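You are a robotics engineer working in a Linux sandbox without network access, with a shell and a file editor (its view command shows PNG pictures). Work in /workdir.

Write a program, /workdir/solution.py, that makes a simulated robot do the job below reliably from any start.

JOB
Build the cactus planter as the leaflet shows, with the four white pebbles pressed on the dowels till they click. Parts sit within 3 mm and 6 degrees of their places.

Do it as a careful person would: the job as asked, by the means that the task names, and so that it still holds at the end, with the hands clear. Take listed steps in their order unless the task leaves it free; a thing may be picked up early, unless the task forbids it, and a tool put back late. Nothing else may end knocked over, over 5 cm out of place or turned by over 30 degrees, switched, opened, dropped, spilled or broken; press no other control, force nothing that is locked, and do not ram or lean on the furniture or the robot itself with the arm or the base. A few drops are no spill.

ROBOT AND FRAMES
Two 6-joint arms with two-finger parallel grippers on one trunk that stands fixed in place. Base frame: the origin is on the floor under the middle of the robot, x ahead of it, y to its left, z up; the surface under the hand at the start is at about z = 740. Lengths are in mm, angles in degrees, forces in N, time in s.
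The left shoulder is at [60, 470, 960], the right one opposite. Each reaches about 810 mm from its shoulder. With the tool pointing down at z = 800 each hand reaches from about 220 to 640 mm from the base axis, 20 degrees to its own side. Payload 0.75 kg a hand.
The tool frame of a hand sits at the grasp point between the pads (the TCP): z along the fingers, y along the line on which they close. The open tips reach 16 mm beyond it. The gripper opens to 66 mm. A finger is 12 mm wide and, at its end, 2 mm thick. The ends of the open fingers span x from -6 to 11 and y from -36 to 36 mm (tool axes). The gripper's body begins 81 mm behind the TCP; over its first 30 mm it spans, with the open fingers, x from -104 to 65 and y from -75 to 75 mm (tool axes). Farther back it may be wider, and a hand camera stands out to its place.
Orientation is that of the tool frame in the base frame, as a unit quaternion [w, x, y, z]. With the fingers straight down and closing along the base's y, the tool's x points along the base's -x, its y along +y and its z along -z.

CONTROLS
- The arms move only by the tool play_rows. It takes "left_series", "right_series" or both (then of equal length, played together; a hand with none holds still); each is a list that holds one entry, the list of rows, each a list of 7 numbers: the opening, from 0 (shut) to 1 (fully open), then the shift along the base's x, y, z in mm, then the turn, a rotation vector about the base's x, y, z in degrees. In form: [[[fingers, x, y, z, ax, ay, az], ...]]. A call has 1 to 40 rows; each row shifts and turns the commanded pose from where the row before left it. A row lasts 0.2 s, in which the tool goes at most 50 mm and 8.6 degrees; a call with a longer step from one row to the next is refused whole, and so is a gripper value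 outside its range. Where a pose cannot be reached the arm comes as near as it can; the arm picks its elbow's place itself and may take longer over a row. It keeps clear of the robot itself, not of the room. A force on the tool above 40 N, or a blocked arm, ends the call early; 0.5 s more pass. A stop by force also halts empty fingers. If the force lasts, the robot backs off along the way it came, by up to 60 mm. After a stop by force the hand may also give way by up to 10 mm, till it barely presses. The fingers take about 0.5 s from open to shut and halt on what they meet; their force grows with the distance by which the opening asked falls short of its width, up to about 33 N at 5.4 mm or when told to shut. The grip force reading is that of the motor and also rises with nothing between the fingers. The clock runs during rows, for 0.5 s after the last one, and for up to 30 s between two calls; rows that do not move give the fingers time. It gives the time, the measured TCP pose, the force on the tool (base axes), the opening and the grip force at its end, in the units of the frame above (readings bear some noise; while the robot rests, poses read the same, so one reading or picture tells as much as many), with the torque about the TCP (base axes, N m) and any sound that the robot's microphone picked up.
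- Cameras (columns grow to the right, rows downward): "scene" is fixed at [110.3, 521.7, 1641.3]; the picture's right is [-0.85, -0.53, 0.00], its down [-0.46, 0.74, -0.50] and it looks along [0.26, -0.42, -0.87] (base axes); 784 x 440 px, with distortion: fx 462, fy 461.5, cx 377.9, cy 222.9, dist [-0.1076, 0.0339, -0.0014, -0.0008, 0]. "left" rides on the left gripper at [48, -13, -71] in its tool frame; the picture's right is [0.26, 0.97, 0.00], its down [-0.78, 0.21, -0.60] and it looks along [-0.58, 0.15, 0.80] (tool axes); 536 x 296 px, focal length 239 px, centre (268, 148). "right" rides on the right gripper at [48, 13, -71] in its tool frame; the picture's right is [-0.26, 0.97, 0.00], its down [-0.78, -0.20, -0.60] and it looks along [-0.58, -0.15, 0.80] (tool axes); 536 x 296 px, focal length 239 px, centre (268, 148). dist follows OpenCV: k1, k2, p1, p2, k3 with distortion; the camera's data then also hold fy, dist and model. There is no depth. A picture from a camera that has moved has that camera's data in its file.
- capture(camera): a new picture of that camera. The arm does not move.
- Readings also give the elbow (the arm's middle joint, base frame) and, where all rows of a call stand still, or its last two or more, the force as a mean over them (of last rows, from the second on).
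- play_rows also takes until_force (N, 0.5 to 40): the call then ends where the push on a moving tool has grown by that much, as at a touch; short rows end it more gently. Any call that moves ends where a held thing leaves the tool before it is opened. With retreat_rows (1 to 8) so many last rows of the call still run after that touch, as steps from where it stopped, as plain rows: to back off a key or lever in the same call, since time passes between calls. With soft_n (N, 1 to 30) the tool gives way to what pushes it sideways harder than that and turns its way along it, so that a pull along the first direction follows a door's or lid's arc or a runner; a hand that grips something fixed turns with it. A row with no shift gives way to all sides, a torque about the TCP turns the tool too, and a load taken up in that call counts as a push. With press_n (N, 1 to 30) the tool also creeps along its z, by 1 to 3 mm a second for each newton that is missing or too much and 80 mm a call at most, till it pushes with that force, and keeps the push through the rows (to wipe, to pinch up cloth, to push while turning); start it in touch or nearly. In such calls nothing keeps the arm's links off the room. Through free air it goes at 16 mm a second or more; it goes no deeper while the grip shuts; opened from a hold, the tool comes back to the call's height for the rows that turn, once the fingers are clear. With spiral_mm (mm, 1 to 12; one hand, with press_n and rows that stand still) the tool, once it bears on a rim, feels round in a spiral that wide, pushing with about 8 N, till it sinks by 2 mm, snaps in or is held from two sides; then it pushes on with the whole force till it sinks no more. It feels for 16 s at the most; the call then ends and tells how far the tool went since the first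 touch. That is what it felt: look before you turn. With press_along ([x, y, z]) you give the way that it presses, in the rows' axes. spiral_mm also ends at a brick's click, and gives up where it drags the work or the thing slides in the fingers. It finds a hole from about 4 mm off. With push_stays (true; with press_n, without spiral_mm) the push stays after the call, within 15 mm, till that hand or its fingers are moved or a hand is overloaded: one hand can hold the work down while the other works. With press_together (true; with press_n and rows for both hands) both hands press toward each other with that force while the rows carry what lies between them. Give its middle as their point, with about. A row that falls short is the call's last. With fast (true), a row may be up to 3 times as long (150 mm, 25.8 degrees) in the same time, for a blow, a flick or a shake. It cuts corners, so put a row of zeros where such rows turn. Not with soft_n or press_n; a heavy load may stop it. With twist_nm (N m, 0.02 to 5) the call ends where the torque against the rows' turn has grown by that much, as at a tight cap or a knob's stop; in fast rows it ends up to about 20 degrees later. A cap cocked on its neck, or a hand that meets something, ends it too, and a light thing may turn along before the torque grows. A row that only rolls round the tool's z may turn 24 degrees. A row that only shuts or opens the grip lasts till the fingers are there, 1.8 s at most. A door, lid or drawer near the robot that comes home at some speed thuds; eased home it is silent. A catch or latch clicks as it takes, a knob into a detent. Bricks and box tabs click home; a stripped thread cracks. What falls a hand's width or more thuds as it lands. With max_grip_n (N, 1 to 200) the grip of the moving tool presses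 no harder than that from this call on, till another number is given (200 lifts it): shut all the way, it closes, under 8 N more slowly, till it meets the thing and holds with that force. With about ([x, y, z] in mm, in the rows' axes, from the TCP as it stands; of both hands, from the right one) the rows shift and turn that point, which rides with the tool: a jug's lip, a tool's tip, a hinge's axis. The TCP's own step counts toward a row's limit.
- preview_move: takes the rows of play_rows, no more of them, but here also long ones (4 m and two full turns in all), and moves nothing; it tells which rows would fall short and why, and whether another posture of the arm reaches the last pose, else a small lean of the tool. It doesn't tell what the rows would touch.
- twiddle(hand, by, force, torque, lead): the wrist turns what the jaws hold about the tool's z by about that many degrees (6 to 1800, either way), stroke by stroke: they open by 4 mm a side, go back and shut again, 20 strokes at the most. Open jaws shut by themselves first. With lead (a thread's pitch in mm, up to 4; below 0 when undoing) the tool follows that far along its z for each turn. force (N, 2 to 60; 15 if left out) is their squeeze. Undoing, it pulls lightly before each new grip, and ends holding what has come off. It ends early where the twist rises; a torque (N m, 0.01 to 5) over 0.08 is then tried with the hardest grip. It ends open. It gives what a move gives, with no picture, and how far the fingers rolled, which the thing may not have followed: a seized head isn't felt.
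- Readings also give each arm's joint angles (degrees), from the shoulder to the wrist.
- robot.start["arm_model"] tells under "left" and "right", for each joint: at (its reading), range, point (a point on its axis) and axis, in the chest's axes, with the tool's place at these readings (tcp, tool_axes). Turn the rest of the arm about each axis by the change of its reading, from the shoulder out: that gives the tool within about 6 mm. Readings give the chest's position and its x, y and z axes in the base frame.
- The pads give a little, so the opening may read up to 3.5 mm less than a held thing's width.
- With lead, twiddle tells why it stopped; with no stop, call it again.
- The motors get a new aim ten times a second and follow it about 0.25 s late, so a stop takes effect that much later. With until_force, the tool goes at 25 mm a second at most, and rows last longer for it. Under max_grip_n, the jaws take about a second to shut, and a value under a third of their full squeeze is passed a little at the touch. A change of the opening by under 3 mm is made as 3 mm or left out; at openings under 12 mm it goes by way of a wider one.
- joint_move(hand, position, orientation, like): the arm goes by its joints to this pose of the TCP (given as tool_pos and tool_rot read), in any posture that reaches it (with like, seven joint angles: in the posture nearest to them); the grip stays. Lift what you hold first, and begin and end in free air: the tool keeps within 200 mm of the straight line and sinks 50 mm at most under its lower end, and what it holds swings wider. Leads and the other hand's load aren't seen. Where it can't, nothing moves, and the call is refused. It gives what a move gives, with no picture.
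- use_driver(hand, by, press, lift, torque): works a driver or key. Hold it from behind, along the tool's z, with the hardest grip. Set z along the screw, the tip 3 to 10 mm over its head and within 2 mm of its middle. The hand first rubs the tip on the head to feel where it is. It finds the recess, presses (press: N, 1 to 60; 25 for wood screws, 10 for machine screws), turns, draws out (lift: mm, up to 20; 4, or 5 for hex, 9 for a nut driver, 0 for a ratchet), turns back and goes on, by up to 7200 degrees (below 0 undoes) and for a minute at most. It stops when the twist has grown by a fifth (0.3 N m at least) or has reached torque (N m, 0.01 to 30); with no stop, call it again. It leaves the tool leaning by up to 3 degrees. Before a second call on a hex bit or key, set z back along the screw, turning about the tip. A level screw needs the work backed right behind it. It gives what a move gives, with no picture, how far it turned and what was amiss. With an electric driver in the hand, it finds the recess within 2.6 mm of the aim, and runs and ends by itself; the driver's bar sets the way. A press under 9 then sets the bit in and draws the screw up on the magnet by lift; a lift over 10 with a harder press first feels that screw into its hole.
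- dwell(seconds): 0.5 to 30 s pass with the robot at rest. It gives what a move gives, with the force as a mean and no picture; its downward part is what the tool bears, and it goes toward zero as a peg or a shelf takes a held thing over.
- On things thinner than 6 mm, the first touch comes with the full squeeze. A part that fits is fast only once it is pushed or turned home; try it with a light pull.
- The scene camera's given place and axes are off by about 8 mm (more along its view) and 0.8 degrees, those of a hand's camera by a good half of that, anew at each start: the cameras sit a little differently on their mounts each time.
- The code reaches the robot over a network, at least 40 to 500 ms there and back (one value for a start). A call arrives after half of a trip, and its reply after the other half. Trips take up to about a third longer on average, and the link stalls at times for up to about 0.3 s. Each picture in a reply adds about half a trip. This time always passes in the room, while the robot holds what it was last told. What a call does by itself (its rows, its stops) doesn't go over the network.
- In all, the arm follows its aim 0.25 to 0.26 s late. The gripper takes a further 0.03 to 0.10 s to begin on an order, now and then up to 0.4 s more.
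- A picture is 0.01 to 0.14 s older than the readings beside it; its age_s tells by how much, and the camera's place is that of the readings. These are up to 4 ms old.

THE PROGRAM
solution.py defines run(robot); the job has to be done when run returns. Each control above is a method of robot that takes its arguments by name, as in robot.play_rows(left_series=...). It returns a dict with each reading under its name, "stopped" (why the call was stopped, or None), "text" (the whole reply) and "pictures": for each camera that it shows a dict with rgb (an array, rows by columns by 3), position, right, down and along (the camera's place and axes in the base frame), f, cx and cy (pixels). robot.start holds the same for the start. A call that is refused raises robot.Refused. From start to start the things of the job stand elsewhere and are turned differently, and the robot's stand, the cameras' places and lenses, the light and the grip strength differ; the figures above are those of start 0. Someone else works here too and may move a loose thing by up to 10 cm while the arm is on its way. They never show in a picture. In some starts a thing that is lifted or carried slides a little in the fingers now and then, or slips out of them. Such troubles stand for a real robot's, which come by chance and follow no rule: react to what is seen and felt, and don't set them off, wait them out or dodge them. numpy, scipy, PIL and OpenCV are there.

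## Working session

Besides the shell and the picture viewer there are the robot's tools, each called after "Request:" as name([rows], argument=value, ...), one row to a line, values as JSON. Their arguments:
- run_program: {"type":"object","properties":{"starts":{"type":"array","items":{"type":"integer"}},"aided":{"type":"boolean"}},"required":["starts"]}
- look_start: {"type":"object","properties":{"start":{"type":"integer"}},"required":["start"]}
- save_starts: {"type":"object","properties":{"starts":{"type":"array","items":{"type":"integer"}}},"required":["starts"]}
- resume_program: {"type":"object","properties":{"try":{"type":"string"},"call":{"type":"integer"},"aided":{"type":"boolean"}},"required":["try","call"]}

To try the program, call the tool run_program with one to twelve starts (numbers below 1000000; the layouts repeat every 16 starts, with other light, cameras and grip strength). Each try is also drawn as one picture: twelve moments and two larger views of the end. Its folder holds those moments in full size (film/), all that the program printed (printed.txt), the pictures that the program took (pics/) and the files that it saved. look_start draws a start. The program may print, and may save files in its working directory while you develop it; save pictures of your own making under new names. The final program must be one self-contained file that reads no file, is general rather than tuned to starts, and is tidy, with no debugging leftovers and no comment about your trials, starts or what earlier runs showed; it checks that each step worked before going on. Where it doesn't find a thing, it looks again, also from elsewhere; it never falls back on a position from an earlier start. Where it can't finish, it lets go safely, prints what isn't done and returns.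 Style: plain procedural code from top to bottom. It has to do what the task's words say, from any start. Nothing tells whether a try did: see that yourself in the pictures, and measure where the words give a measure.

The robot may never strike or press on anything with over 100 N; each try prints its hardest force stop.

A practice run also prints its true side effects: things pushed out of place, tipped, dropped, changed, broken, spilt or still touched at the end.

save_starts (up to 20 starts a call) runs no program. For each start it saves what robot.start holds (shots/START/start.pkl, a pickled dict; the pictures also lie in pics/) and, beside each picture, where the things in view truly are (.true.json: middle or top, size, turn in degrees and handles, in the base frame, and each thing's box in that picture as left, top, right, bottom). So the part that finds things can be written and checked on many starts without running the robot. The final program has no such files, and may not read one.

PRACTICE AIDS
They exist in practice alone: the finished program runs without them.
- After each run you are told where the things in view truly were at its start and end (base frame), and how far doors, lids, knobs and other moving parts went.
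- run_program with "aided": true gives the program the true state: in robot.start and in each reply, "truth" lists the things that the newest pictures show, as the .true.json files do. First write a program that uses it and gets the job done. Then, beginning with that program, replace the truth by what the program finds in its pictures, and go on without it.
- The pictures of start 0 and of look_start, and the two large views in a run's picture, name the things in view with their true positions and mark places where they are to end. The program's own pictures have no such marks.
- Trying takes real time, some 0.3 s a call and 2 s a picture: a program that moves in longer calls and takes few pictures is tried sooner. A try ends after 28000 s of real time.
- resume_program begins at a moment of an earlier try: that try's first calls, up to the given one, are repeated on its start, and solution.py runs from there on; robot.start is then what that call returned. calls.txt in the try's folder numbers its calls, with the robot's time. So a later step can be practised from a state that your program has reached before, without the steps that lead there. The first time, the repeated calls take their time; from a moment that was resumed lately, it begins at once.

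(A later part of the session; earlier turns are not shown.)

```bash
cd /workdir && cat src/p4*.py src/p5*.py
```

```text
# ---------------------------------------------------------------- what is known

ARM_DOUBT = np.r_[np.array([1.0, 0.6, 0.8, 2.4, 1.5, 2.0]) * DEG,  # joint offsets
                  np.full(3, 0.4 * DEG), 4, 4, 4,  # camera mount
                  np.full(3, 0.25 * DEG), 4, 3, 2,  # shoulder
                  1, 1]  # upper arm and forearm
VIEW_DOUBT = np.r_[np.full(3, 0.06 * DEG), np.full(3, 0.25)]
SIZE_DOUBT = 0.3  # how far a whole outline may lie outside or inside the shape
GLARE = 0.12  # pixels by which the bright side of an edge spreads over the dark side


def new_world(robot):
    """The unknowns are both arms' calibration and every thing's pose.

    spread is their covariance, drift how far they have been moved since it was last updated."""
    doubt = np.r_[ARM_DOUBT, ARM_DOUBT, np.ones(6 * 22)]
    world = SimpleNamespace(robot=robot, arms={hand: new_arm(hand) for hand in HANDS}, things=[],
                            spread=np.diag(doubt**2), drift=np.zeros(len(doubt)), clutter=np.full((1, 1), TABLE),
                            base=None, seats=leaflet(), clicks=0, surveys=0, dice=np.random.default_rng(0))
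    for i, arm in enumerate(world.arms.values()):
        arm.slot = slice(20 * i, 20 * i + 20)
    note(world, robot.start)
    return world


def doubts(across, height, lean, yaw):
    """Standard deviations of a pose, from mm and degrees."""
    return np.array([lean * DEG, lean * DEG, yaw * DEG, across, across, height])


def loosen(world, thing, doubt):
    """Forgets how well the thing's pose was known."""
    world.spread[thing.slot, :] = world.spread[:, thing.slot] = world.drift[thing.slot] = 0
    world.spread[thing.slot, thing.slot] = np.diag(doubt**2)


def add_thing(world, kind, pose, doubt):
    """A thing's pose is given in the frame of its holder: the room, an arm's tool or another thing."""
    first = min(set(range(40, len(world.spread), 6)) - {thing.slot.start for thing in world.things})
    thing = SimpleNamespace(kind=kind, pose=pose, holder=None, slot=slice(first, first + 6))
    world.things.append(thing)
    loosen(world, thing, doubt)
    return thing


def forget(world, thing):
    world.things = [other for other in world.things if other is not thing]


def riders(world, thing):
    return [other for other in world.things if other.holder is thing]


def holder_frame(thing, view=None):
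    if thing.holder is None:
        return np.eye(4)
    if not hasattr(thing.holder, "hand"):
        return pose_of(thing.holder, view)
    if view is not None and view.arm is thing.holder:
        return tool_at(view.arm.true, view.joints)
    return tool_of(thing.holder)


def pose_of(thing, view=None):
    return holder_frame(thing, view) @ thing.pose


# ---------------------------------------------------------------- pictures

def new_view(arm, picture):
    camera = pose_from(np.array([picture[way] for way in ("right", "down", "along")]).T, picture["position"])
    return SimpleNamespace(arm=arm, joints=joints_for(arm.stated, camera @ inverse(arm.stated.mount)),
                           opening=arm.opening, rgb=np.ascontiguousarray(picture["rgb"], np.uint8),
                           focus=picture["f"], middle=np.array([picture["cx"], picture["cy"]]) - 0.5)


def camera_of(view):
    return tool_at(view.arm.true, view.joints) @ view.arm.true.mount


def pixels_of(view, camera, points):
    """Where points show in the picture; those behind the camera fall far outside it."""
    seen = (points - camera[:3, 3]) @ camera[:3, :3]
    pixels = seen[..., :2] / np.maximum(seen[..., 2:], 1) * view.focus + view.middle
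    return np.where(seen[..., 2:] > 15, pixels, -1e4)


def pixel_rays(view, camera, stride):
    rows, columns = np.mgrid[0:view.rgb.shape[0]:stride, 0:view.rgb.shape[1]:stride]
    pixels = np.c_[columns.ravel(), rows.ravel()] + (stride - 1) / 2
    return np.c_[(pixels - view.middle) / view.focus, np.ones(len(pixels))] @ camera[:3, :3].T, rows.shape


def sample(image, pixels):
    """The image's values at an array of pixels with two leading axes; 0 outside it."""
    pixels = np.clip(pixels, -100, 2000).astype(np.float32)
    return cv2.remap(image, pixels[..., 0], pixels[..., 1], cv2.INTER_LINEAR)


def mask_fingers(view, margin=1.0):
    """view.clear becomes 1 where the fingers leave the picture free."""
    rays, shape = pixel_rays(view, view.arm.true.mount, 4)
    clear = np.ones(len(rays), np.float32)
    for side, pieces in FINGERS.items():
        for piece in pieces:
            hits = hit_distances(piece, shift(y=side * view.opening / 2), view.arm.true.mount[:3, 3], rays, margin)
            clear[np.isfinite(hits)] = 0
    view.clear = cv2.resize(clear.reshape(shape), view.rgb.shape[1::-1])


# hue in degrees, its tolerance, and the least saturation
HUES = {"blue": (152, 32, 0.16), "orange": (-37, 17, 0.36), "red": (2, 17, 0.3), "pink": (29, 13, 0.35),
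        "yellow": (-83, 12, 0.42), "lime": (-107, 12, 0.27), "green": (-127, 13, 0.24), "teal": (-151, 14, 0.22),
        "wood": (-60, 14, 0.31)}


def ramp(values, zero, one):
    return np.clip((values - zero) / (one - zero), 0, 1)


def table_colour(views):
    """The colour that the bare table has in one camera."""
    grid = np.stack(np.meshgrid(np.arange(320, 620, 8), np.arange(-500, 500, 8), [TABLE]), -1)[:, :, 0]
    colours = []
    for view in views:
        pixels = pixels_of(view, camera_of(view), grid)
        colours.append(sample(view.rgb, pixels)[sample(view.clear, pixels) > 0.99])
    colours = np.concatenate(colours).astype(float) + 1
    warmth = colours[:, 0] / colours[:, 2]
    colours = colours[(warmth > 1.08) & (warmth < 1.7) & (colours[:, 1] > 90)]
    if len(colours) < 500:
        raise Trouble("the table is not to be seen")
    unclipped = colours[colours.max(1) < 250]
    return np.median(unclipped if len(unclipped) > 200 else colours, 0)


def paint(view):
    """view.maps tells for each colour how much each pixel looks like it, from 0 to 255."""
    smooth = cv2.GaussianBlur(view.rgb.astype(np.float32), (0, 0), 0.7)
    red, green, blue = cv2.split(np.log(smooth / view.arm.table_colour.astype(np.float32) + 0.04))
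    across, upward = red - green + 0.09, blue - green - 0.17
    hue, saturation = np.degrees(np.arctan2(upward, across)), np.hypot(across, upward)
    light = np.maximum(red, np.maximum(green, blue - 0.17))
    maps = {name: ramp(abs((hue - middle + 180) % 360 - 180), 1.3 * width, 0.7 * width)
            * ramp(saturation, 0.8 * least, 1.2 * least) for name, (middle, width, least) in HUES.items()}
    maps["blue"] *= ramp(light, -1.1, -0.7)
    maps["dark"] = np.maximum(ramp(light, -0.45, -0.75) * (1 - maps["orange"]), maps["red"])
    maps["white"] = ramp(saturation, 0.18, 0.09) * ramp(light, -0.6, -0.3)
    table = ramp(np.hypot(red - green, blue - green), 0.12, 0.06) * ramp(light, -0.8, -0.5)
    maps["pebble"] = 0.4 * maps["white"] + 0.6 * ramp(blue, -0.4, 0.6)
    maps["bare"] = np.maximum(table, ramp(smooth[..., 1], 235, 248))
    grain = cv2.GaussianBlur(abs(green - cv2.medianBlur(green, 5)), (0, 0), 4)
    maps["gravel"] = ramp(grain, 0.006, 0.018) * ramp(cv2.GaussianBlur(saturation, (0, 0), 3), 0.3, 0.22) \
        * ramp(cv2.GaussianBlur(light, (0, 0), 3), -0.7, -0.4)
    maps["planter"] = np.maximum(maps["orange"], np.maximum(maps["dark"], maps["gravel"]))
    view.maps = {name: (values * 255).astype(np.uint8) for name, values in maps.items()}


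# ---------------------------------------------------------------- fitting outlines

def hidden(world, view, eye, points):
    """Which points lie behind a known thing."""
    out = np.zeros(len(points), bool)
    for thing in world.things:
        pose = pose_of(thing, view)
        for piece in SHAPES[thing.kind]:
            out |= hit_distances(piece, pose, eye, points - eye, -0.3) < 0.995
    return out


def outline(world, view, things):
    """Visible points on the outlines of the things, with the outward direction in the picture."""
    camera = camera_of(view)
    eye = camera[:3, 3]
    parts = []
    for number, thing in enumerate(things):
        pose = pose_of(thing, view)
        local_eye = apply(inverse(pose), eye)
        for piece in SHAPES[thing.kind]:
            facing = np.einsum("nij,nj->ni", piece.faces, local_eye - piece.points) > 0
            rim = facing[:, 0] != facing[:, 1]
            points, ways = piece.points[rim], piece.ways[rim]
            outward = np.cross(ways, points - local_eye)
            outward *= (np.sign(((points - piece.centre) * outward).sum(1)) / length(outward))[:, None]
            points = points + piece.rounding * (outward - piece.faces[rim].sum(1))
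            parts.append((np.full(len(points), number), np.full(len(points), COLOURS.index(piece.colour)), points,
                          apply(pose, points), ways @ pose[:3, :3].T, outward @ pose[:3, :3].T))
    owner, colour, local, points, ways, outward = map(np.concatenate, zip(*parts))
    pixels = pixels_of(view, camera, points)
    keep = sample(view.clear, pixels[None])[0] > 0.5
    keep[keep] = ~hidden(world, view, eye, points[keep])
    normals = (outward @ camera[:3, :3])[:, :2]
    span = np.minimum(length(pixels_of(view, camera, points + ways) - pixels), 20)
    scale = view.focus / length(points - eye)
    return SimpleNamespace(owner=owner[keep], colour=colour[keep], local=local[keep], pixels=pixels[keep],
                           normals=normals[keep] / length(normals[keep])[:, None], span=span[keep], scale=scale[keep])


def find_edges(world, view, things, reach):
    """Looks up to reach pixels to both sides of each outline point for the true edge.

    Far searches go by where the piece's colour ends, near ones by the sharpest change there."""
    edges = outline(world, view, things)
    rows = np.arange(len(edges.owner))
    edges.off, edges.trust = np.zeros(len(rows)), np.zeros(len(rows))
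    if not len(rows):
        return edges
    stride, width = max(0.5, reach / 12), 5
    steps = int(reach / stride) + width + 1
    offsets = np.arange(-steps, steps + 1) * stride
    inner = slice(width, -width)
    lines = edges.pixels[:, None] + edges.normals[:, None] * offsets[:, None]
    beside = edges.normals[:, None, ::-1] * [1, -1]
    colours = sum(sample(view.rgb, lines + beside * k).astype(np.float32) for k in (-1, 0, 1)) / 3
    change = (np.roll(colours, -1, 1) - np.roll(colours, 1, 1))[:, inner]
    contrast = length(change)
    ends = np.zeros(contrast.shape, np.float32)
    for index in np.unique(edges.colour):
        name, own = COLOURS[index], edges.colour == index
        if name == "hole":
            contrast[own] = np.maximum(change[own].sum(2), 0) / np.sqrt(3)
        if name in view.maps:
            step = np.r_[np.ones(width), 0, -np.ones(width)][None] / width / 255
            ends[own] = cv2.filter2D(sample(view.maps[name], lines[own]), cv2.CV_32F, step)[:, inner]
        else:
            ends[own] = np.minimum(contrast[own] / 40, 1)
    clear = cv2.erode(sample(view.clear, lines), np.ones((1, 7)))[:, inner] > 0.6
    signal = ends if reach > 4 else contrast
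    peaks = (signal >= np.roll(signal, 1, 1)) & (signal >= np.roll(signal, -1, 1)) & clear
    peaks[:, [0, -1]] = False
    strength = peaks * (ends if reach > 4 else contrast * np.clip(ends + 0.2, 0, 1))
    best = np.clip((strength * np.exp(-0.5 * (offsets[inner] / reach) ** 2)).argmax(1), 1, signal.shape[1] - 2)
    low, peak, high = (signal[rows, best + k] for k in (-1, 0, 1))
    edges.off = offsets[inner][best] + stride * np.clip((high - low) / (4 * peak - 2 * low - 2 * high + 1e-3), -1, 1)
    edges.off += GLARE * np.sign(change[rows, best].sum(1))
    edges.trust = ramp(strength[rows, best], *((0.2, 0.6) if reach > 4 else (1.5, 7)))
    edges.span *= clear[:, clear.shape[1] // 2]
    return edges


def influence(world, view, thing, origin):
    """How each unknown, and last the view's own error, moves the thing against the camera."""
    arm = view.arm
    out = np.zeros((6, len(world.spread) + 6))
    out[:, -6:] = twists(camera_of(view), origin)
    own = out[:, arm.slot]
    own[:, 6:12] = -out[:, -6:]
    while True:
        frame = holder_frame(thing, view).copy()
        frame[:3, 3] = pose_of(thing, view)[:3, 3]
        out[:, thing.slot] = twists(frame, origin)
        if thing.holder is None or hasattr(thing.holder, "hand"):
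            break
        thing = thing.holder
    if thing.holder is arm:
        out[:, -6:] = 0
        return out
    links = arm_links(arm.true, view.joints)
    own[:, :6] = -joint_twists(arm.true, view.joints, origin)
    own[:, 12:18] = -twists(arm.true.shoulder, origin)
    own[3:, 18:] = -np.c_[links[1][:3, 2], links[2][:3, 0]]
    return out


def misfits(view, camera, pose, edges, rows):
    """How far outline points lie outside their edges, and how that grows as the thing moves."""
    points = apply(pose, edges.local[rows])
    seen = (points - camera[:3, 3]) @ camera[:3, :3]
    normals = edges.normals[rows]
    slopes = seen[:, :2] / seen[:, 2:]
    errors = ((slopes * view.focus + view.middle - edges.pixels[rows]) * normals).sum(1) - edges.off[rows]
    pull = (np.c_[normals, -(normals * slopes).sum(1)] * view.focus / seen[:, 2:]) @ camera[:3, :3].T
    return errors, np.c_[np.cross(points - pose[:3, 3], pull), pull]


def solve_out(matrix, vector, doubt):
    """Normal equations without their last unknowns, which have this doubt."""
    n = len(matrix) - len(doubt)
    gain = np.linalg.solve(matrix[n:, n:] + np.diag(doubt**-2.0), matrix[n:, :n]).T
    return matrix[:n, :n] - gain @ matrix[n:, :n], vector[:n] - gain @ vector[n:]


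def view_equations(world, view, things, edges, blur):
    camera = camera_of(view)
    size = len(world.spread) + 6
    matrix, vector = np.zeros((size, size)), np.zeros(size)
    for number, thing in enumerate(things):
        rows = (edges.owner == number) & (edges.trust > 0)
        if rows.sum() < 4:
            continue
        pose = pose_of(thing, view)
        errors, slopes = misfits(view, camera, pose, edges, rows)
        weights = edges.trust[rows] * np.minimum(edges.span[rows] / 3, 1) / (1 + (errors / (1.6 * blur)) ** 2) ** 2 / blur**2
        holes = edges.colour[rows] == COLOURS.index("hole")
        slopes = np.c_[slopes, slopes, edges.scale[rows] * holes, edges.scale[rows] * ~holes]
        shape_doubt = np.r_[np.full(3, 0.1 / length(CORNERS[thing.kind]).max()), np.full(3, 0.1), SIZE_DOUBT, SIZE_DOUBT]
        small, side = solve_out(slopes.T @ (slopes * weights[:, None]), slopes.T @ (weights * errors), shape_doubt)
        moves = influence(world, view, thing, pose[:3, 3])
        matrix += moves.T @ small @ moves
        vector += moves.T @ side
    return solve_out(matrix, vector, VIEW_DOUBT)


def take_step(world, step):
    world.drift += step
    for arm in world.arms.values():
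        build, change = arm.true, step[arm.slot]
        build.offsets = build.offsets + change[:6]
        build.mount = build.mount @ nudge(change[6:12])
< truncated lines 312-317 >
...nudge(step[thing.slot]) @ thing.pose
        thing.pose[:3, 3] = place


def adjust(world, views, things, reaches, learn=True):
    """Fits the calibration and the things' poses to the edges in the views, from coarse to fine."""
    prior = np.linalg.inv(world.spread)
    for reach in reaches:
        found = [find_edges(world, view, things, reach) for view in views]
        for blur in (reach / 2, reach / 3):
            matrix, vector = prior.copy(), prior @ world.drift
            for view, edges in zip(views, found):
                more_matrix, more_vector = view_equations(world, view, things, edges, blur)
                matrix += more_matrix
                vector += more_vector
            take_step(world, -np.linalg.solve(matrix, vector))
    if learn:
        spread = np.linalg.inv(matrix)
        world.spread = (spread + spread.T) / 2
        world.drift[:] = 0


def support(world, views, things):
    """The length, in pixels, of the things' visible outline, and the share of it that lies on edges."""
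    seen = matched = 0.0
    for view in views:
        edges = find_edges(world, view, things, 2.5)
        seen += edges.span.sum()
        matched += (edges.span * edges.trust * ramp(abs(edges.off) / np.maximum(1, 0.7 * edges.scale), 1.6, 0.6)).sum()
    return seen, matched / max(seen, 1)


def snapshot(world):
    return (world.spread.copy(), world.drift.copy(), [(arm, copy(arm.true)) for arm in world.arms.values()],
            [(thing, thing.pose, thing.holder) for thing in world.things])


def restore(world, saved):
    spread, drift, builds, things = saved
    world.spread, world.drift = spread.copy(), drift.copy()
    world.things = [thing for thing, _, _ in things]
    for arm, build in builds:
        arm.true = copy(build)
    for thing, pose, holder in things:
        thing.pose, thing.holder = pose, holder


# ---------------------------------------------------------------- finding things

CELL = 3.0
FOUND = 0.5  # the share of a thing's outline that must lie on edges
WHOLE_TABLE = (200, 740, -660, 660)
BOARDS = ("slat board", "cactus board")
CACTI = ("flat cactus", "round cactus", "tall cactus")
KIT = {"base": 1, "bed": 1, "long slat": 4, "short slat": 2, **dict.fromkeys(CACTI, 1), "pebble": 4}
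# the colour map that shows a thing from above, its size there, and heights at which to look for it
TOPS = {"base": ("orange", 196, 106, [756]), "bed": ("gravel", 140, 50, [796]),
        "long slat": ("dark", 190, 22, [756]), "short slat": ("red", 100, 22, [756]),
        "pebble": ("pebble", 20, 20, [757]), "round cactus": ("lime", 24, 24, [760, 776]),
        "tall cactus": ("green", 19, 19, [755, 785]), "flat cactus": ("teal", 19, 19, [753, 780])}


def grid_of(region, z):
    xs, ys = np.meshgrid(np.arange(region[0], region[1], CELL), np.arange(region[2], region[3], CELL), indexing="ij")
    return np.dstack([xs, ys, np.full(xs.shape, z)]).astype(np.float32)


def covered(view, things):
    """A mask of the pixels that these things fill."""
    camera = camera_of(view)
    mask = np.zeros(view.rgb.shape[:2], np.uint8)
    for thing in things:
        pose = pose_of(thing, view)
        for piece in SHAPES[thing.kind]:
            pixels = pixels_of(view, camera, apply(pose, piece.corners))
            if pixels.min() > -1e4:
                cv2.fillConvexPoly(mask, cv2.convexHull(pixels.round().astype(np.int32)), 1)
    return cv2.dilate(mask, np.ones((5, 5))) > 0


def from_above(views, images, grid):
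    """The images' weighted sum at the points of a level grid, and the sum of the weights."""
    out = np.zeros(grid.shape[:2] + (2,), np.float32)
    for view, image in zip(views, images):
        camera = camera_of(view).astype(np.float32)
        pixels = pixels_of(view, camera, grid)
        squared = (grid[..., 0] - camera[0, 3]) ** 2 + (grid[..., 1] - camera[1, 3]) ** 2
        height = max(camera[2, 3] - grid[0, 0, 2], 1)
        weight = sample(view.clear, pixels) * (height**2 / (squared + height**2)) ** 3 * min(300 / height, 1.2) ** 2
        out[..., 0] += sample(image, pixels) * weight / 255
        out[..., 1] += weight
    return out


def box_contrast(above, size_x, size_y, yaw):
    """How much more of the colour lies in a turned box around each cell than just outside it."""
    half = int(np.hypot(size_x, size_y) / 2 / CELL) + 5
    xs, ys = np.mgrid[-half:half + 1, -half:half + 1] * CELL
    along = abs(xs * np.cos(yaw) + ys * np.sin(yaw)) - size_x / 2
    across = abs(ys * np.cos(yaw) - xs * np.sin(yaw)) - size_y / 2
    means = []
    for zone in (np.maximum(along, across) < 0, (along < 0) & (abs(across - 6) < 4.5), (across < 0) & (abs(along - 6) < 4.5)):
        means.append(cv2.filter2D(above, -1, (zone / zone.sum()).astype(np.float32), borderType=cv2.BORDER_CONSTANT))
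    inside, sides, ends = (mean[..., 0] / (mean[..., 1] + 0.02) for mean in means)
    return (inside - (sides + ends) / 2) * ramp(means[0][..., 1], 0.1, 0.5)


def candidates(world, views, kind, region, count):
    """The likeliest places of a thing of this kind: point and yaw."""
    colour, size_x, size_y, heights = TOPS[kind]
    parts = [thing for thing in world.things if thing.kind in KIT and thing.kind != "base"]
    if kind == "base" and world.seats[0].thing:
        colour, heights, parts = "planter", [760, 790], []
    images = [view.maps[colour] * ~covered(view, parts) if kind != "pebble" else view.maps[colour] for view in views]
    yaws = [0.0] if size_x < 30 else np.arange(0, 180, 5 if size_x > 3 * size_y else 7.5) * DEG
    trials, scores = [], []
    for z in heights:
        grid = grid_of(region, z)
        above = from_above(views, images, grid)
        seen = ramp(above[..., 1], 0.02, 0.2)
        above = np.dstack([above[..., 0] / (above[..., 1] + 1e-3) * seen, seen])
        trials += [(z, yaw) for yaw in yaws]
        scores += [box_contrast(above, size_x, size_y, yaw) for yaw in yaws]
    score, which = np.max(scores, 0), np.argmax(scores, 0)
    score[height_at(world.clutter, grid) > TABLE] = 0
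    found = []
    while len(found) < count and score.max() > 0.04:
        cell = np.unravel_index(score.argmax(), score.shape)
        z, yaw = trials[which[cell]]
        found.append((np.array([*grid[cell][:2], z], float), yaw))
        near = apply(inverse(flat_pose(*found[-1][0], yaw)), grid)
        score[(abs(near[..., 0]) < size_x / 2 + 12) & (abs(near[..., 1]) < size_y / 2 + 9)] = 0
    return found


def height_at(heights, points):
    """Looks points up in a map of the whole table."""
    rows = np.clip(((points[..., 0] - WHOLE_TABLE[0]) / CELL + 0.5).astype(int), 0, heights.shape[0] - 1)
    columns = np.clip(((points[..., 1] - WHOLE_TABLE[2]) / CELL + 0.5).astype(int), 0, heights.shape[1] - 1)
    return heights[rows, columns]


def ground_under(world, points):
    """The height of the table, board, base plate or seated bed under each point."""
    points = np.atleast_2d(points)
    ground = np.full(len(points), TABLE)
    for thing in world.things:
        if thing.kind in (*BOARDS, "base") or thing.kind == "bed" and thing.holder is world.base:
            pose, corners = pose_of(thing), SHAPES[thing.kind][0].corners
            over = (abs(apply(inverse(pose), points)[:, :2]) < corners.max(0)[:2]).all(1)
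            ground[over] = np.maximum(ground[over], pose[2, 3] + corners[:, 2].max())
    return ground


def set_down(world, kind, pose):
    """The pose raised or lowered until the thing rests on the ground under its middle."""
    if kind in BOARDS or kind == "base":
        return shift(z=TABLE + (PLATE / 2 if kind == "base" else 4) - pose[2, 3]) @ pose
    return shift(z=ground_under(world, pose[:3, 3])[0] - apply(pose, CORNERS[kind])[:, 2].min()) @ pose


def ways_to_lie(kind, yaw):
    """Groups of turns in which such a thing comes to rest, the usual first, each with its doubt."""
    level, loose = doubts(6, 0.3, 0.2, 20), doubts(6, 4, 12, 20)
    around = np.arange(0, 360, 45) * DEG
    if kind.endswith("slat"):
        return [[(turn(2, yaw), doubts(6, 5, 8, 6))],
                [(turn(2, yaw) @ turn(0, roll * DEG), doubts(6, 5, 12, 6)) for roll in (-35, 35, 90)]]
    if kind == "pebble":
        level = doubts(6, 0.3, 0.2, 0.1)
        return [[(np.eye(4), level), (turn(0, np.pi), level)]
                + [(turn(2, angle) @ turn(0, np.pi / 2), doubts(6, 0.7, 4, 25)) for angle in around]]
    if kind in CACTI:
        tilts = (75, 115) if kind == "round cactus" else (90,)
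        return [[(turn(2, angle), level) for angle in around[:4]],
                [(turn(2, angle) @ turn(0, tilt * DEG), loose) for angle in around for tilt in tilts]]
    return [[(turn(2, yaw), level)]]


def nearest_views(views, point, count):
    """The views that show the point largest and from above."""
    def merit(view):
        camera = camera_of(view)
        ring = point + circle(8) * 15
        return sample(view.clear, pixels_of(view, camera, ring)[None]).mean() / length(camera[:3, 3] - point)
    ranked = sorted(views, key=merit, reverse=True)
    return [view for view in ranked[:count] if merit(view) > 0]


def recognise(world, views, thing, point, yaw):
    """Tries the ways in which the thing may lie at the point, gives it the best one and returns its support."""
    views, whole = nearest_views(views, point, 6), [thing] + riders(world, thing)
    saved = snapshot(world)
    best = (-np.inf, 0.0, thing.pose, doubts(6, 4, 12, 20))
    scale = max([view.focus / length(camera_of(view)[:3, 3] - point) for view in views], default=1)
    for group in ways_to_lie(thing.kind, yaw):
        for rotation, doubt in group:
            thing.pose = set_down(world, thing.kind, shift(*point) @ rotation)
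            loosen(world, thing, doubt)
            adjust(world, views, whole, [7 * scale, 4.5 * scale, 3, 2], learn=False)
            seen, share = support(world, views, whole)
            if seen > 40 and seen * (share - 0.4) > best[0]:
                best = (seen * (share - 0.4), share, thing.pose, doubt)
            restore(world, saved)
        if best[1] > 0.8:
            break
    _, share, thing.pose, doubt = best
    loosen(world, thing, doubt)
    say("  recognise", thing.kind, share, thing.pose[:3, 3], lean_of(thing.pose) / DEG) #dev
    return share


def overlaps(world, thing):
    """Whether the thing would lie within another one."""
    points = apply(thing.pose, np.r_[np.zeros((1, 3)), SHAPES[thing.kind][0].corners * 0.3])
    for other in world.things:
        planes = SHAPES[other.kind][0].planes
        depth = (apply(inverse(pose_of(other)), points) @ planes[:, :3].T + planes[:, 3]).max(1)
        if other is not thing and (depth < -1).mean() > 0.4:
            return True
    return False


def missing(world, kind):
    return KIT[kind] - sum(thing.kind == kind for thing in world.things)


def discover(world, views, kind, region=WHOLE_TABLE):
    """Adds the things of this kind that the views show and that are not yet known."""
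    if not missing(world, kind):
        return
    for point, yaw in candidates(world, views, kind, region, KIT[kind] + 4):
        thing = add_thing(world, kind, shift(*point), doubts(6, 4, 12, 20))
        if recognise(world, views, thing, point, yaw) < FOUND or overlaps(world, thing):
            forget(world, thing)
        if not missing(world, kind):
            break


def map_clutter(world, views):
    """The heights of whatever is on the table but not of the kit, as far as no view shows bare table through it."""
    images = [np.where(covered(view, world.things), 255, view.maps["bare"]).astype(np.uint8) for view in views]
    filled = grid_of(WHOLE_TABLE, 0)[..., 0] > 340
    heights = np.full(filled.shape, TABLE, np.float32)
    for z in np.arange(TABLE + 10, TABLE + 200, 25):
        above = from_above(views, images, grid_of(WHOLE_TABLE, z))
        filled &= above[..., 0] <= 0.3 * above[..., 1]
        filled = cv2.morphologyEx(filled.astype(np.uint8), cv2.MORPH_OPEN, np.ones((11, 11))) > 0
        heights[filled] = z + 20
    world.clutter = cv2.dilate(heights, np.ones((5, 5)))


def blue_patches(views):
    """The middles of the two largest blue patches, the left one first, with yaws of at most 45 degrees."""
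    grid = grid_of(WHOLE_TABLE, TABLE + 8)
    above = from_above(views, [view.maps["blue"] for view in views], grid)
    blue = above[..., 0] / (above[..., 1] + 0.02)
    filled = cv2.morphologyEx(blue, cv2.MORPH_CLOSE, np.ones((15, 15))) > 0.5
    labels = cv2.connectedComponents(cv2.morphologyEx(filled.astype(np.uint8), cv2.MORPH_OPEN, np.ones((21, 21))))[1]
    found = []
    for _ in BOARDS:
        mean = cv2.blur(blue, (75, 75), borderType=cv2.BORDER_CONSTANT) * (labels > 0)
        cell = np.unravel_index(mean.argmax(), mean.shape)
        if mean[cell] < 0.25:
            raise Trouble("the two boards are not to be seen")
        patch = (labels == labels[cell]) & (length(grid - grid[cell]) < 195)
        middle, _, angle = cv2.minAreaRect(np.ascontiguousarray(grid[patch][:, :2]))
        found.append((np.array([*middle, TABLE]), ((angle + 45) % 90 - 45) * DEG))
        blue[patch] = labels[patch] = 0
    return sorted(found, key=lambda patch: -patch[0][1])


def calibrate(world, views):
    """Finds both arms' true geometry from the boards and the base, which are large enough to find without it."""
    for view in views:
        mask_fingers(view, 5)
    for arm in world.arms.values():
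        arm.table_colour = table_colour([view for view in views if view.arm is arm])
    for view in views:
        paint(view)
    orange = candidates(world, views, "base", WHOLE_TABLE, 1)
    if not orange:
        raise Trouble("the base is not to be seen")
    places = blue_patches(views) + orange
    blank, trials = snapshot(world), []
    for quarters in ((1, 1, 2), (0, 1, 2), (1, 0, 2), (0, 0, 2)):
        restore(world, blank)
        for kind, (point, yaw), quarter in zip((*BOARDS, "base"), places, quarters):
            pose = set_down(world, kind, flat_pose(*point, yaw - quarter * np.pi / 2))
            add_thing(world, kind, pose, doubts(20, 0.05, 0.02, 10))
        adjust(world, views, world.things, [50, 40, 30, 24, 18, 14, 10, 7, 5, 3], learn=False)
        trials.append((min(support(world, views, [thing])[1] for thing in world.things), snapshot(world)))
        if trials[-1][0] > 0.7:
            break
    share, best = max(trials, key=lambda trial: trial[0])
    say("calibrated", [trial[0] for trial in trials]) #dev
    if share < FOUND:
        restore(world, blank)
        raise Trouble("the boards and the base are not clearly seen")
    restore(world, best)
    for view in views:
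        mask_fingers(view)
    board = world.things[1]
    ways, shares = (board.pose, board.pose @ turn(2, np.pi)), []
    for board.pose in ways:
        shares.append(support(world, views, [board])[1])
    board.pose = ways[np.argmax(shares)]
    adjust(world, views, world.things, [3, 2])
    world.base = world.things[2]
```

```bash
cd /workdir && cat src/p6*.py
```

```text
# ---------------------------------------------------------------- room for the hand

def box_points(xs, ys, zs):
    """Points on the front and the sides of a box in the tool frame."""
    front = [[x, y, zs[0]] for x in np.linspace(*xs) for y in np.linspace(*ys)]
    return np.array(front + [[x, y, z] for x, y, _ in front for z in zs[1:] if x in xs[:2] or y in ys[:2]])


BODY_POINTS = np.vstack([box_points((-104, 65, 9), (-75, 75, 8), (-81, -111)),
                         box_points((30, 70, 3), (-36, 36, 4), (-66,)),
                         box_points((-55, 55, 3), (-55, 55, 3), (-150, -200, -240))])
FINGER_POINTS = np.vstack([piece.points[::2] for piece in FINGERS[1]] + [FINGERS[1][0].corners])


def finger_points(opening):
    one = FINGER_POINTS + [0, opening / 2, 0]
    return np.vstack([one, one * [1, -1, 1]])


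def height_map(world, without=()):
    """The height of the table and of all that lies on it."""
    grid = grid_of(WHOLE_TABLE, TABLE).astype(float)
    heights = np.broadcast_to(world.clutter, grid.shape[:2]).astype(np.float32)
    for thing in world.things:
        if any(thing is other for other in without):
            continue
        pose = pose_of(thing)
        near = length(grid[..., :2] - pose[:2, 3]) < length(CORNERS[thing.kind]).max() + CELL
        eye = pose[:3, 3] + 1e5 * UP
        for piece in SHAPES[thing.kind]:
            tops = eye[2] + hit_distances(piece, pose, eye, grid[near] - eye, 0.01) * (TABLE - eye[2])
            heights[near] = np.maximum(heights[near], tops)
    return heights


def widened(heights, cells):
    return cv2.dilate(heights, cv2.getStructuringElement(cv2.MORPH_ELLIPSE, (2 * cells + 1,) * 2))


def headroom(heights, tools, points):
    """For each tool pose, the least height of these tool points over the map."""
    places = points @ np.swapaxes(tools[:, :3, :3], 1, 2) + tools[:, None, :3, 3]
    return (places[..., 2] - height_at(heights, places)).min(1)


def crowding(maps, tools, width):
    """A cost for how close the hand comes to the surroundings while it holds or frees a thing this wide."""
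    around, everything = maps
    fingers = np.vstack([finger_points(width), finger_points(min(width + 2 * SPARE, FULL_OPENING))])
    body = headroom(widened(everything, 3), tools, BODY_POINTS)
    cost = np.where(body > 3, 2 * ramp(body, 18, 3), np.inf)
    for cells, penalty in ((3, 0.7), (2, 1.5), (1, 4), (0, np.inf)):
        cost[headroom(widened(around, cells), tools, fingers) < 1] += penalty
    return cost


def strain(arm, tools):
    """A cost for how near to its limits the arm comes at these tool poses."""
    joints = joints_for(arm.true, tools)
    margins = np.minimum(joints - JOINT_LOW, JOINT_HIGH - joints)
    cost = ramp(margins, np.array([30, 7, 48, 110, 25, 30]) * DEG, 0) ** 2 @ [1.5, 1.5, 4, 1.5, 1.5, 1.5]
    crammed = length(tools[..., :2, 3] - 100 * tools[..., :2, 2] - arm.true.shoulder[:2, 3])
    return np.where((margins.min(-1) > 0) & (crammed > 160), cost + 3 * ramp(crammed, 240, 160), np.inf)


# ---------------------------------------------------------------- grasps

SPARE = 8.0
TILTS = np.arange(-56, 57, 7) * DEG
MOST_ROLL = 12 * DEG


def pinches(thing):
    """Where the thing may be pinched: point and closing line in its own frame, width, depth of the tips, cost."""
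    kind, up = thing.kind, pose_of(thing)[2, :3]
    if kind.endswith("slat"):
        spots = (0, -22, 22, -44, 44) if kind == "long slat" else (0, -15, 15)
        return [((x, 0, 0), (0, 1, 0), 22, 3.5 + 8 * max(abs(up[1]) - 0.1, 0), abs(x) / 18) for x in spots]
    if kind == "bed":
        return [((x, 0, BED[2] / 2 - 4), (0, 1, 0), BED[1], 6.5, abs(x) / 10) for x in (0, -15, 15)]
    if kind == "base":
        return [((x, y, 30), way, 8, 15, 0) for x, y in DOWELS for way in circle(24)[:12]]
    ways = circle(24)[:12] if abs(up[2]) > 0.93 else [np.cross(up, UP) / length(up[:2])] + [UP] * (kind == "pebble")
    slant = 5 if kind == "flat cactus" else 0.7 if kind in CACTI else 0
    return [((0, 0, 0), way, np.ptp(SHAPES[kind][0].corners @ way), 10 if kind in CACTI else 7.5,
             slant * abs(way[0]) ** 1.5) for way in ways]


def grasps(world, thing, maps):
    """Poses of the tool that pinches the thing; holds are the same in the frame of the thing once it is gripped."""
    pose = pose_of(thing)
    ground = widened(maps[0], 1)
    parts = []
    for point, way, width, depth, cost in pinches(thing):
        centre, closing = apply(pose, point), pose[:3, :3] @ way
        across = shift(*centre) @ turn(2, np.arctan2(closing[1], closing[0]) - np.pi / 2)
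        roll = np.arcsin(closing[2])
        rolled = across @ turn(0, np.clip(roll, -MOST_ROLL, MOST_ROLL) * (abs(roll) > 9 * DEG))
        gripped = rolled @ turn(0, -roll) @ inverse(across) @ pose
        tools = np.concatenate([rolled @ turn(2, flip) @ turn(1, TILTS) for flip in (0, np.pi)])
        tools = tools @ TOOL_DOWN @ shift(-PAD_X, 0, -2)
        fingers = finger_points(min(width + 2 * SPARE, FULL_OPENING))
        tips = (fingers @ tools[:, 2, :3].T).min(0) + tools[:, 2, 3]
        rise = np.maximum(np.maximum(centre[2] - depth - tips, 2.5 - headroom(ground, tools, fingers)), 0)
        tools[:, 2, 3] += rise
        shallow = ramp(centre[2] - tips - rise, min(depth, 7), 0.3 * depth)
        tilts = np.tile(TILTS, 2) + 25 * DEG * (thing.kind in CACTI)
        costs = np.where(shallow < 1, cost + 3 * shallow + (tilts / (30 * DEG)) ** 2, np.inf)
        parts.append((tools, inverse(gripped) @ tools, np.tile(point, (len(tools), 1)), np.full(len(tools), width), costs))
    tools, holds, points, widths, costs = map(np.concatenate, zip(*parts))
    return SimpleNamespace(tools=tools, holds=holds, points=points, widths=widths,
                           costs=costs + crowding(maps, tools, widths.max()))


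def best_ending(arm, around, holds, costs, width, goals, goal_costs):
    """The least cost of bringing a thing, held in one of these ways, to a goal; with that hold's and goal's number."""
    ends = goals[None] @ holds[:, None]
    totals = (costs[:, None] + goal_costs + strain(arm, ends)).ravel()
    best = (np.inf, 0, 0)
    for some in np.array_split(np.argsort(totals), len(totals) // 150 + 1):
        if totals[some[0]] >= best[0]:
            break
        full = totals[some] + crowding((around, around), ends.reshape(-1, 4, 4)[some], width)
        best = min(best, (full.min(), *divmod(some[full.argmin()], len(goals))))
    return best


def best_way(world, thing, goals, goal_costs):
    """The cheapest way to take the thing and bring it to one of the goal poses; its cost may be infinite."""
    maps = height_map(world, [thing]), height_map(world)
    options = grasps(world, thing, maps)
    way = SimpleNamespace(thing=thing, cost=np.inf)
    for arm in world.arms.values():
        detour = length(joints_for(arm.true, options.tools) - arm.joints)
        costs = options.costs + strain(arm, options.tools) + 0.1 * detour
        usable = np.flatnonzero(np.isfinite(costs))
        if len(usable):
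            cost, i, j = best_ending(arm, maps[0], options.holds[usable], costs[usable], options.widths.max(), goals, goal_costs)
            if cost < way.cost:
                i = usable[i]
                way = SimpleNamespace(thing=thing, cost=cost, arm=arm, tool=options.tools[i], hold=options.holds[i],
                                      point=options.points[i], width=options.widths[i], goal=goals[j])
    return way


# ---------------------------------------------------------------- where the parts belong

def seat(stage, kind, x, y, z, yaw=0.0):
    return SimpleNamespace(stage=stage, kind=kind, pose=flat_pose(x, y, z + PLATE / 2, yaw), thing=None, presses=0)


def leaflet():
    """The seats of all parts in the frame of the base, whose x points to the robot's right."""
    x, y = DOWELS[0]
    seats = [seat(0, "long slat", 0, side * y, 0.5 * SLAT) for side in (-1, 1)]
    seats += [seat(1, "short slat", side * x, 0, 1.5 * SLAT, np.pi / 2) for side in (-1, 1)]
    seats += [seat(2, "long slat", 0, side * y, 2.5 * SLAT) for side in (-1, 1)]
    seats += [seat(3, "pebble", *dowel, 3 * SLAT + PEBBLE / 2 + 1) for dowel in DOWELS]
    seats += [seat(4, "bed", 0, 0, BED[2] / 2)]
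    for place, kind in enumerate(("round cactus", "tall cactus", "flat cactus")):
        seats.append(seat(5, kind, (place - 1) * HOLE_PITCH, 0, BED[2] - SHAPES[kind][0].corners[:, 2].min()))
    return seats


def likenesses(kind):
    """The turns after which a thing looks the same, or nearly so at a cost."""
    if kind.endswith("slat"):
        return np.array([turn(2, yaw) @ turn(0, roll) for yaw in (0, np.pi) for roll in (0, np.pi)]), np.zeros(4)
    if kind in ("bed", "base", "flat cactus"):
        return turn(2, [0, np.pi]), np.zeros(2)
    yaws = np.arange(24) * 15 * DEG
    return turn(2, yaws), (kind != "pebble") * 1.0 * (abs(np.sin(yaws)) > 0.01)


def goals_at(kind, poses):
    turns, costs = likenesses(kind)
    return np.concatenate([pose @ turns for pose in poses]), np.tile(costs, len(poses))


# ---------------------------------------------------------------- where to build and where to put things aside

FRONT_EDGE = 300.0


def tilt_needed(arm, points, ways=None):
    """A cost for how far the tool must tilt, along these level ways or else outward, to reach the points."""
    out = points[..., :2] - arm.true.shoulder[:2, 3]
    ways = out / length(out)[..., None] if ways is None else ways[..., :2]
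    ways = ways * np.sign((ways * out).sum(-1))[..., None]
    cost = np.full(out.shape[:-1], 12.0)
    for tilt in np.arange(48, -1, -6):
        spare = 590 - tilt**2 / 100 - length(out - WRIST_TO_TCP * np.sin(tilt * DEG) * ways)
        cost = np.where(spare > 0, np.minimum(cost, (tilt / 28) ** 2 + ramp(spare, 40, 0)), cost)
    return cost


def site_costs(world, sites):
    """For each pose of the base, how hard it is to bring all loose parts there."""
    total = np.zeros(len(sites))
    for thing in loose_parts(world):
        seats = [seat for seat in world.seats if seat.kind == thing.kind]
        poses = np.array([sites @ seat.pose for seat in seats])
        ways = None if thing.kind == "pebble" else poses[..., :3, 0]
        costs = []
        for arm in world.arms.values():
            place = tilt_needed(arm, poses[..., :3, 3], ways)
            pick = tilt_needed(arm, thing.pose[:3, 3], thing.pose[:3, 0] if thing.kind.endswith("slat") else None)
            costs.append(place + 3 * (pick > 5))
        total += np.min(costs, 0).mean(0)
    return total


def loose_parts(world):
    return [thing for thing in world.things if thing.holder is None and thing.kind in KIT and thing.kind != "base"]


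def swept(start, ends, points, margin):
    """Which points the base comes within margin of on its straight way to each end: ends by points."""
    spin = np.arctan2(ends[:, 1, 0], ends[:, 0, 0]) - yaw_of(start)
    spin = (spin + np.pi) % (2 * np.pi) - np.pi
    out = np.zeros((len(ends), len(points)), bool)
    for share in np.linspace(0.1, 1, 10):
        yaws = (yaw_of(start) + share * spin)[:, None]
        away = points[None, :, :2] - (start[:2, 3] + share * (ends[:, :2, 3] - start[:2, 3]))[:, None]
        along = abs(away[..., 0] * np.cos(yaws) + away[..., 1] * np.sin(yaws)) - 98
        across = abs(away[..., 1] * np.cos(yaws) - away[..., 0] * np.sin(yaws)) - 53
        out |= np.hypot(np.maximum(along, 0), np.maximum(across, 0)) < margin * min(1, 0.2 + 1.6 * share)
    return out


def in_the_way(world, thing, sites):
    pose = pose_of(thing)
    points = apply(pose, SHAPES[thing.kind][0].points[::4 if thing.kind in BOARDS else 8])
    points = points[length(points[:, :2] - world.base.pose[:2, 3]) < 400]
    return swept(world.base.pose, sites, points, 8 if thing.kind in BOARDS else 18).any(1)


def ranked_sites(world):
    """Poses to which the base might be dragged, the best first, with their costs."""
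    start = world.base.pose
    sites = np.array([start] + [flat_pose(x, y, start[2, 3], yaw_of(start) + spin * DEG) for x in range(350, 540, 15)
                                for y in range(-150, 151, 15) for spin in range(-60, 61, 15)])
    moved, turned = length(sites[:, :2, 3] - start[:2, 3]), length(sites[:, :2, 0] - start[:2, 0])
    costs = site_costs(world, sites) + 1.5 * (moved > 0) + moved / 150 + 2 * turned
    corners = CORNERS["base"] @ np.swapaxes(sites[:, :3, :3], 1, 2) + sites[:, None, :3, 3]
    costs[1:][((corners[1:, :, 0] < FRONT_EDGE) | (height_at(world.clutter, corners[1:]) > TABLE)).any(1)] = np.inf
    for thing in world.things:
        if thing is not world.base and thing.holder is None:
            rows = np.flatnonzero(costs[1:] < costs[0]) + 1
            toll = np.inf if thing.kind in (*BOARDS, "bed") else 5 if thing.kind in CACTI else 2
            costs[rows[in_the_way(world, thing, sites[rows])]] += toll
    order = np.argsort(costs)
    order = order[costs[order] <= costs[0]]
    return sites[order], costs[order]


def proper(thing):
    """Whether a loose part lies the way up in which it is to be fitted."""
    return pose_of(thing)[2, 2] > 0.85 or thing.kind.endswith("slat") and abs(pose_of(thing)[2, 2]) > 0.7


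def ways_to_rest(thing):
    """Turns in which the thing may be let go of, so that it settles as needed, with their costs."""
    now = pose_from(pose_of(thing)[:3, :3], np.zeros(3))
    if thing.kind == "pebble":
        tilts, costs = ((0, 20, 90), (0, 2, 12)) if now[2, 2] > -0.7 else ((90, 112), (0, 2))
        return turn(0, np.array(tilts) * DEG), np.array(costs)
    if thing.kind in CACTI:
        return np.array([now, turn(0, np.pi / 2), np.eye(4)]), np.array([4 * proper(thing), 2, 3])
    return np.array([np.eye(4), turn(0, 35 * DEG)]), np.array([0, 4])


def free_places(world, thing, site):
    """Random poses in which the thing rests on free, level ground, clear of the base's way to the site.

    With them come the costs of their places and those of their turns."""
    turns, turn_costs = ways_to_rest(thing)
    which = world.dice.integers(len(turns), size=3000)
    poses = turn(2, world.dice.uniform(0, 2 * np.pi, len(which))) @ turns[which]
    poses[:, :2, 3] = world.dice.uniform((FRONT_EDGE, -450), (620, 450), (len(which), 2))
    heights = height_map(world, [thing])
    ground = height_at(heights, poses[:, :3, 3])
    poses[:, 2, 3] = ground - (CORNERS[thing.kind] @ poses[:, 2, :3].T).min(0)
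    points = np.vstack([piece.points for piece in SHAPES[thing.kind]])
    points = points[::len(points) // 50] @ np.swapaxes(poses[:, :3, :3], 1, 2) + poses[:, None, :3, 3]
    free = (ground < TABLE + 10) & (points[..., 0].min(1) > FRONT_EDGE)
    free &= (height_at(widened(heights, 4), points).max(1) < ground + 2) & (height_at(heights, points).min(1) > ground - 2)
    free[free] = ~swept(world.base.pose, site[None], points[free].reshape(-1, 3), 28).reshape(-1, points.shape[1]).any(1)
    if not free.any():
        raise Trouble(f"there is no room to put the {thing.kind} down")
    costs = 1.5 * (height_at(widened(heights, 9), points).max(1) > ground + 2)
    costs += length(poses[:, :3, 3] - pose_of(thing)[:3, 3]) / 300
    costs += 2 * (1 + poses[:, 0, 2]) * (abs(poses[:, 2, 2]) < 0.6)  # it is best stood up if its foot points away
    return poses[free], costs[free], turn_costs[which][free]


def stopovers(world, thing, site):
    """Goals at which the part can be put down so that it can go on from there to a seat at the site; with costs."""
    poses, costs, turn_costs = free_places(world, thing, site)
    seats = np.array([site @ seat.pose for seat in world.seats if seat.kind == thing.kind and not seat.thing])
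    lengthwise = (lambda pose: pose[..., :3, 0]) if thing.kind.endswith("slat") else (lambda pose: None)
    legs = [np.min([tilt_needed(arm, poses[:, :3, 3], lengthwise(poses))
                    + tilt_needed(arm, ends[:, :3, 3], lengthwise(ends)).min() for arm in world.arms.values()], 0)
            for ends in (thing.pose[None], seats)]
    best = np.argsort(costs + sum(legs) + world.dice.uniform(0, 1, len(costs)))[:60 if thing.kind == "pebble" else 24]
    poses, costs, onward, before = poses[best], (costs + turn_costs)[best], legs[1][best], thing.pose
    if thing.kind != "pebble":
        for i, thing.pose in enumerate(poses):
            onward[i] = min(best_way(world, thing, *goals_at(thing.kind, seats)).cost, 30)
    thing.pose = before
    goals = goals_at(thing.kind, poses)[0]
    return goals, np.repeat(costs + onward, len(goals) // len(poses))
```

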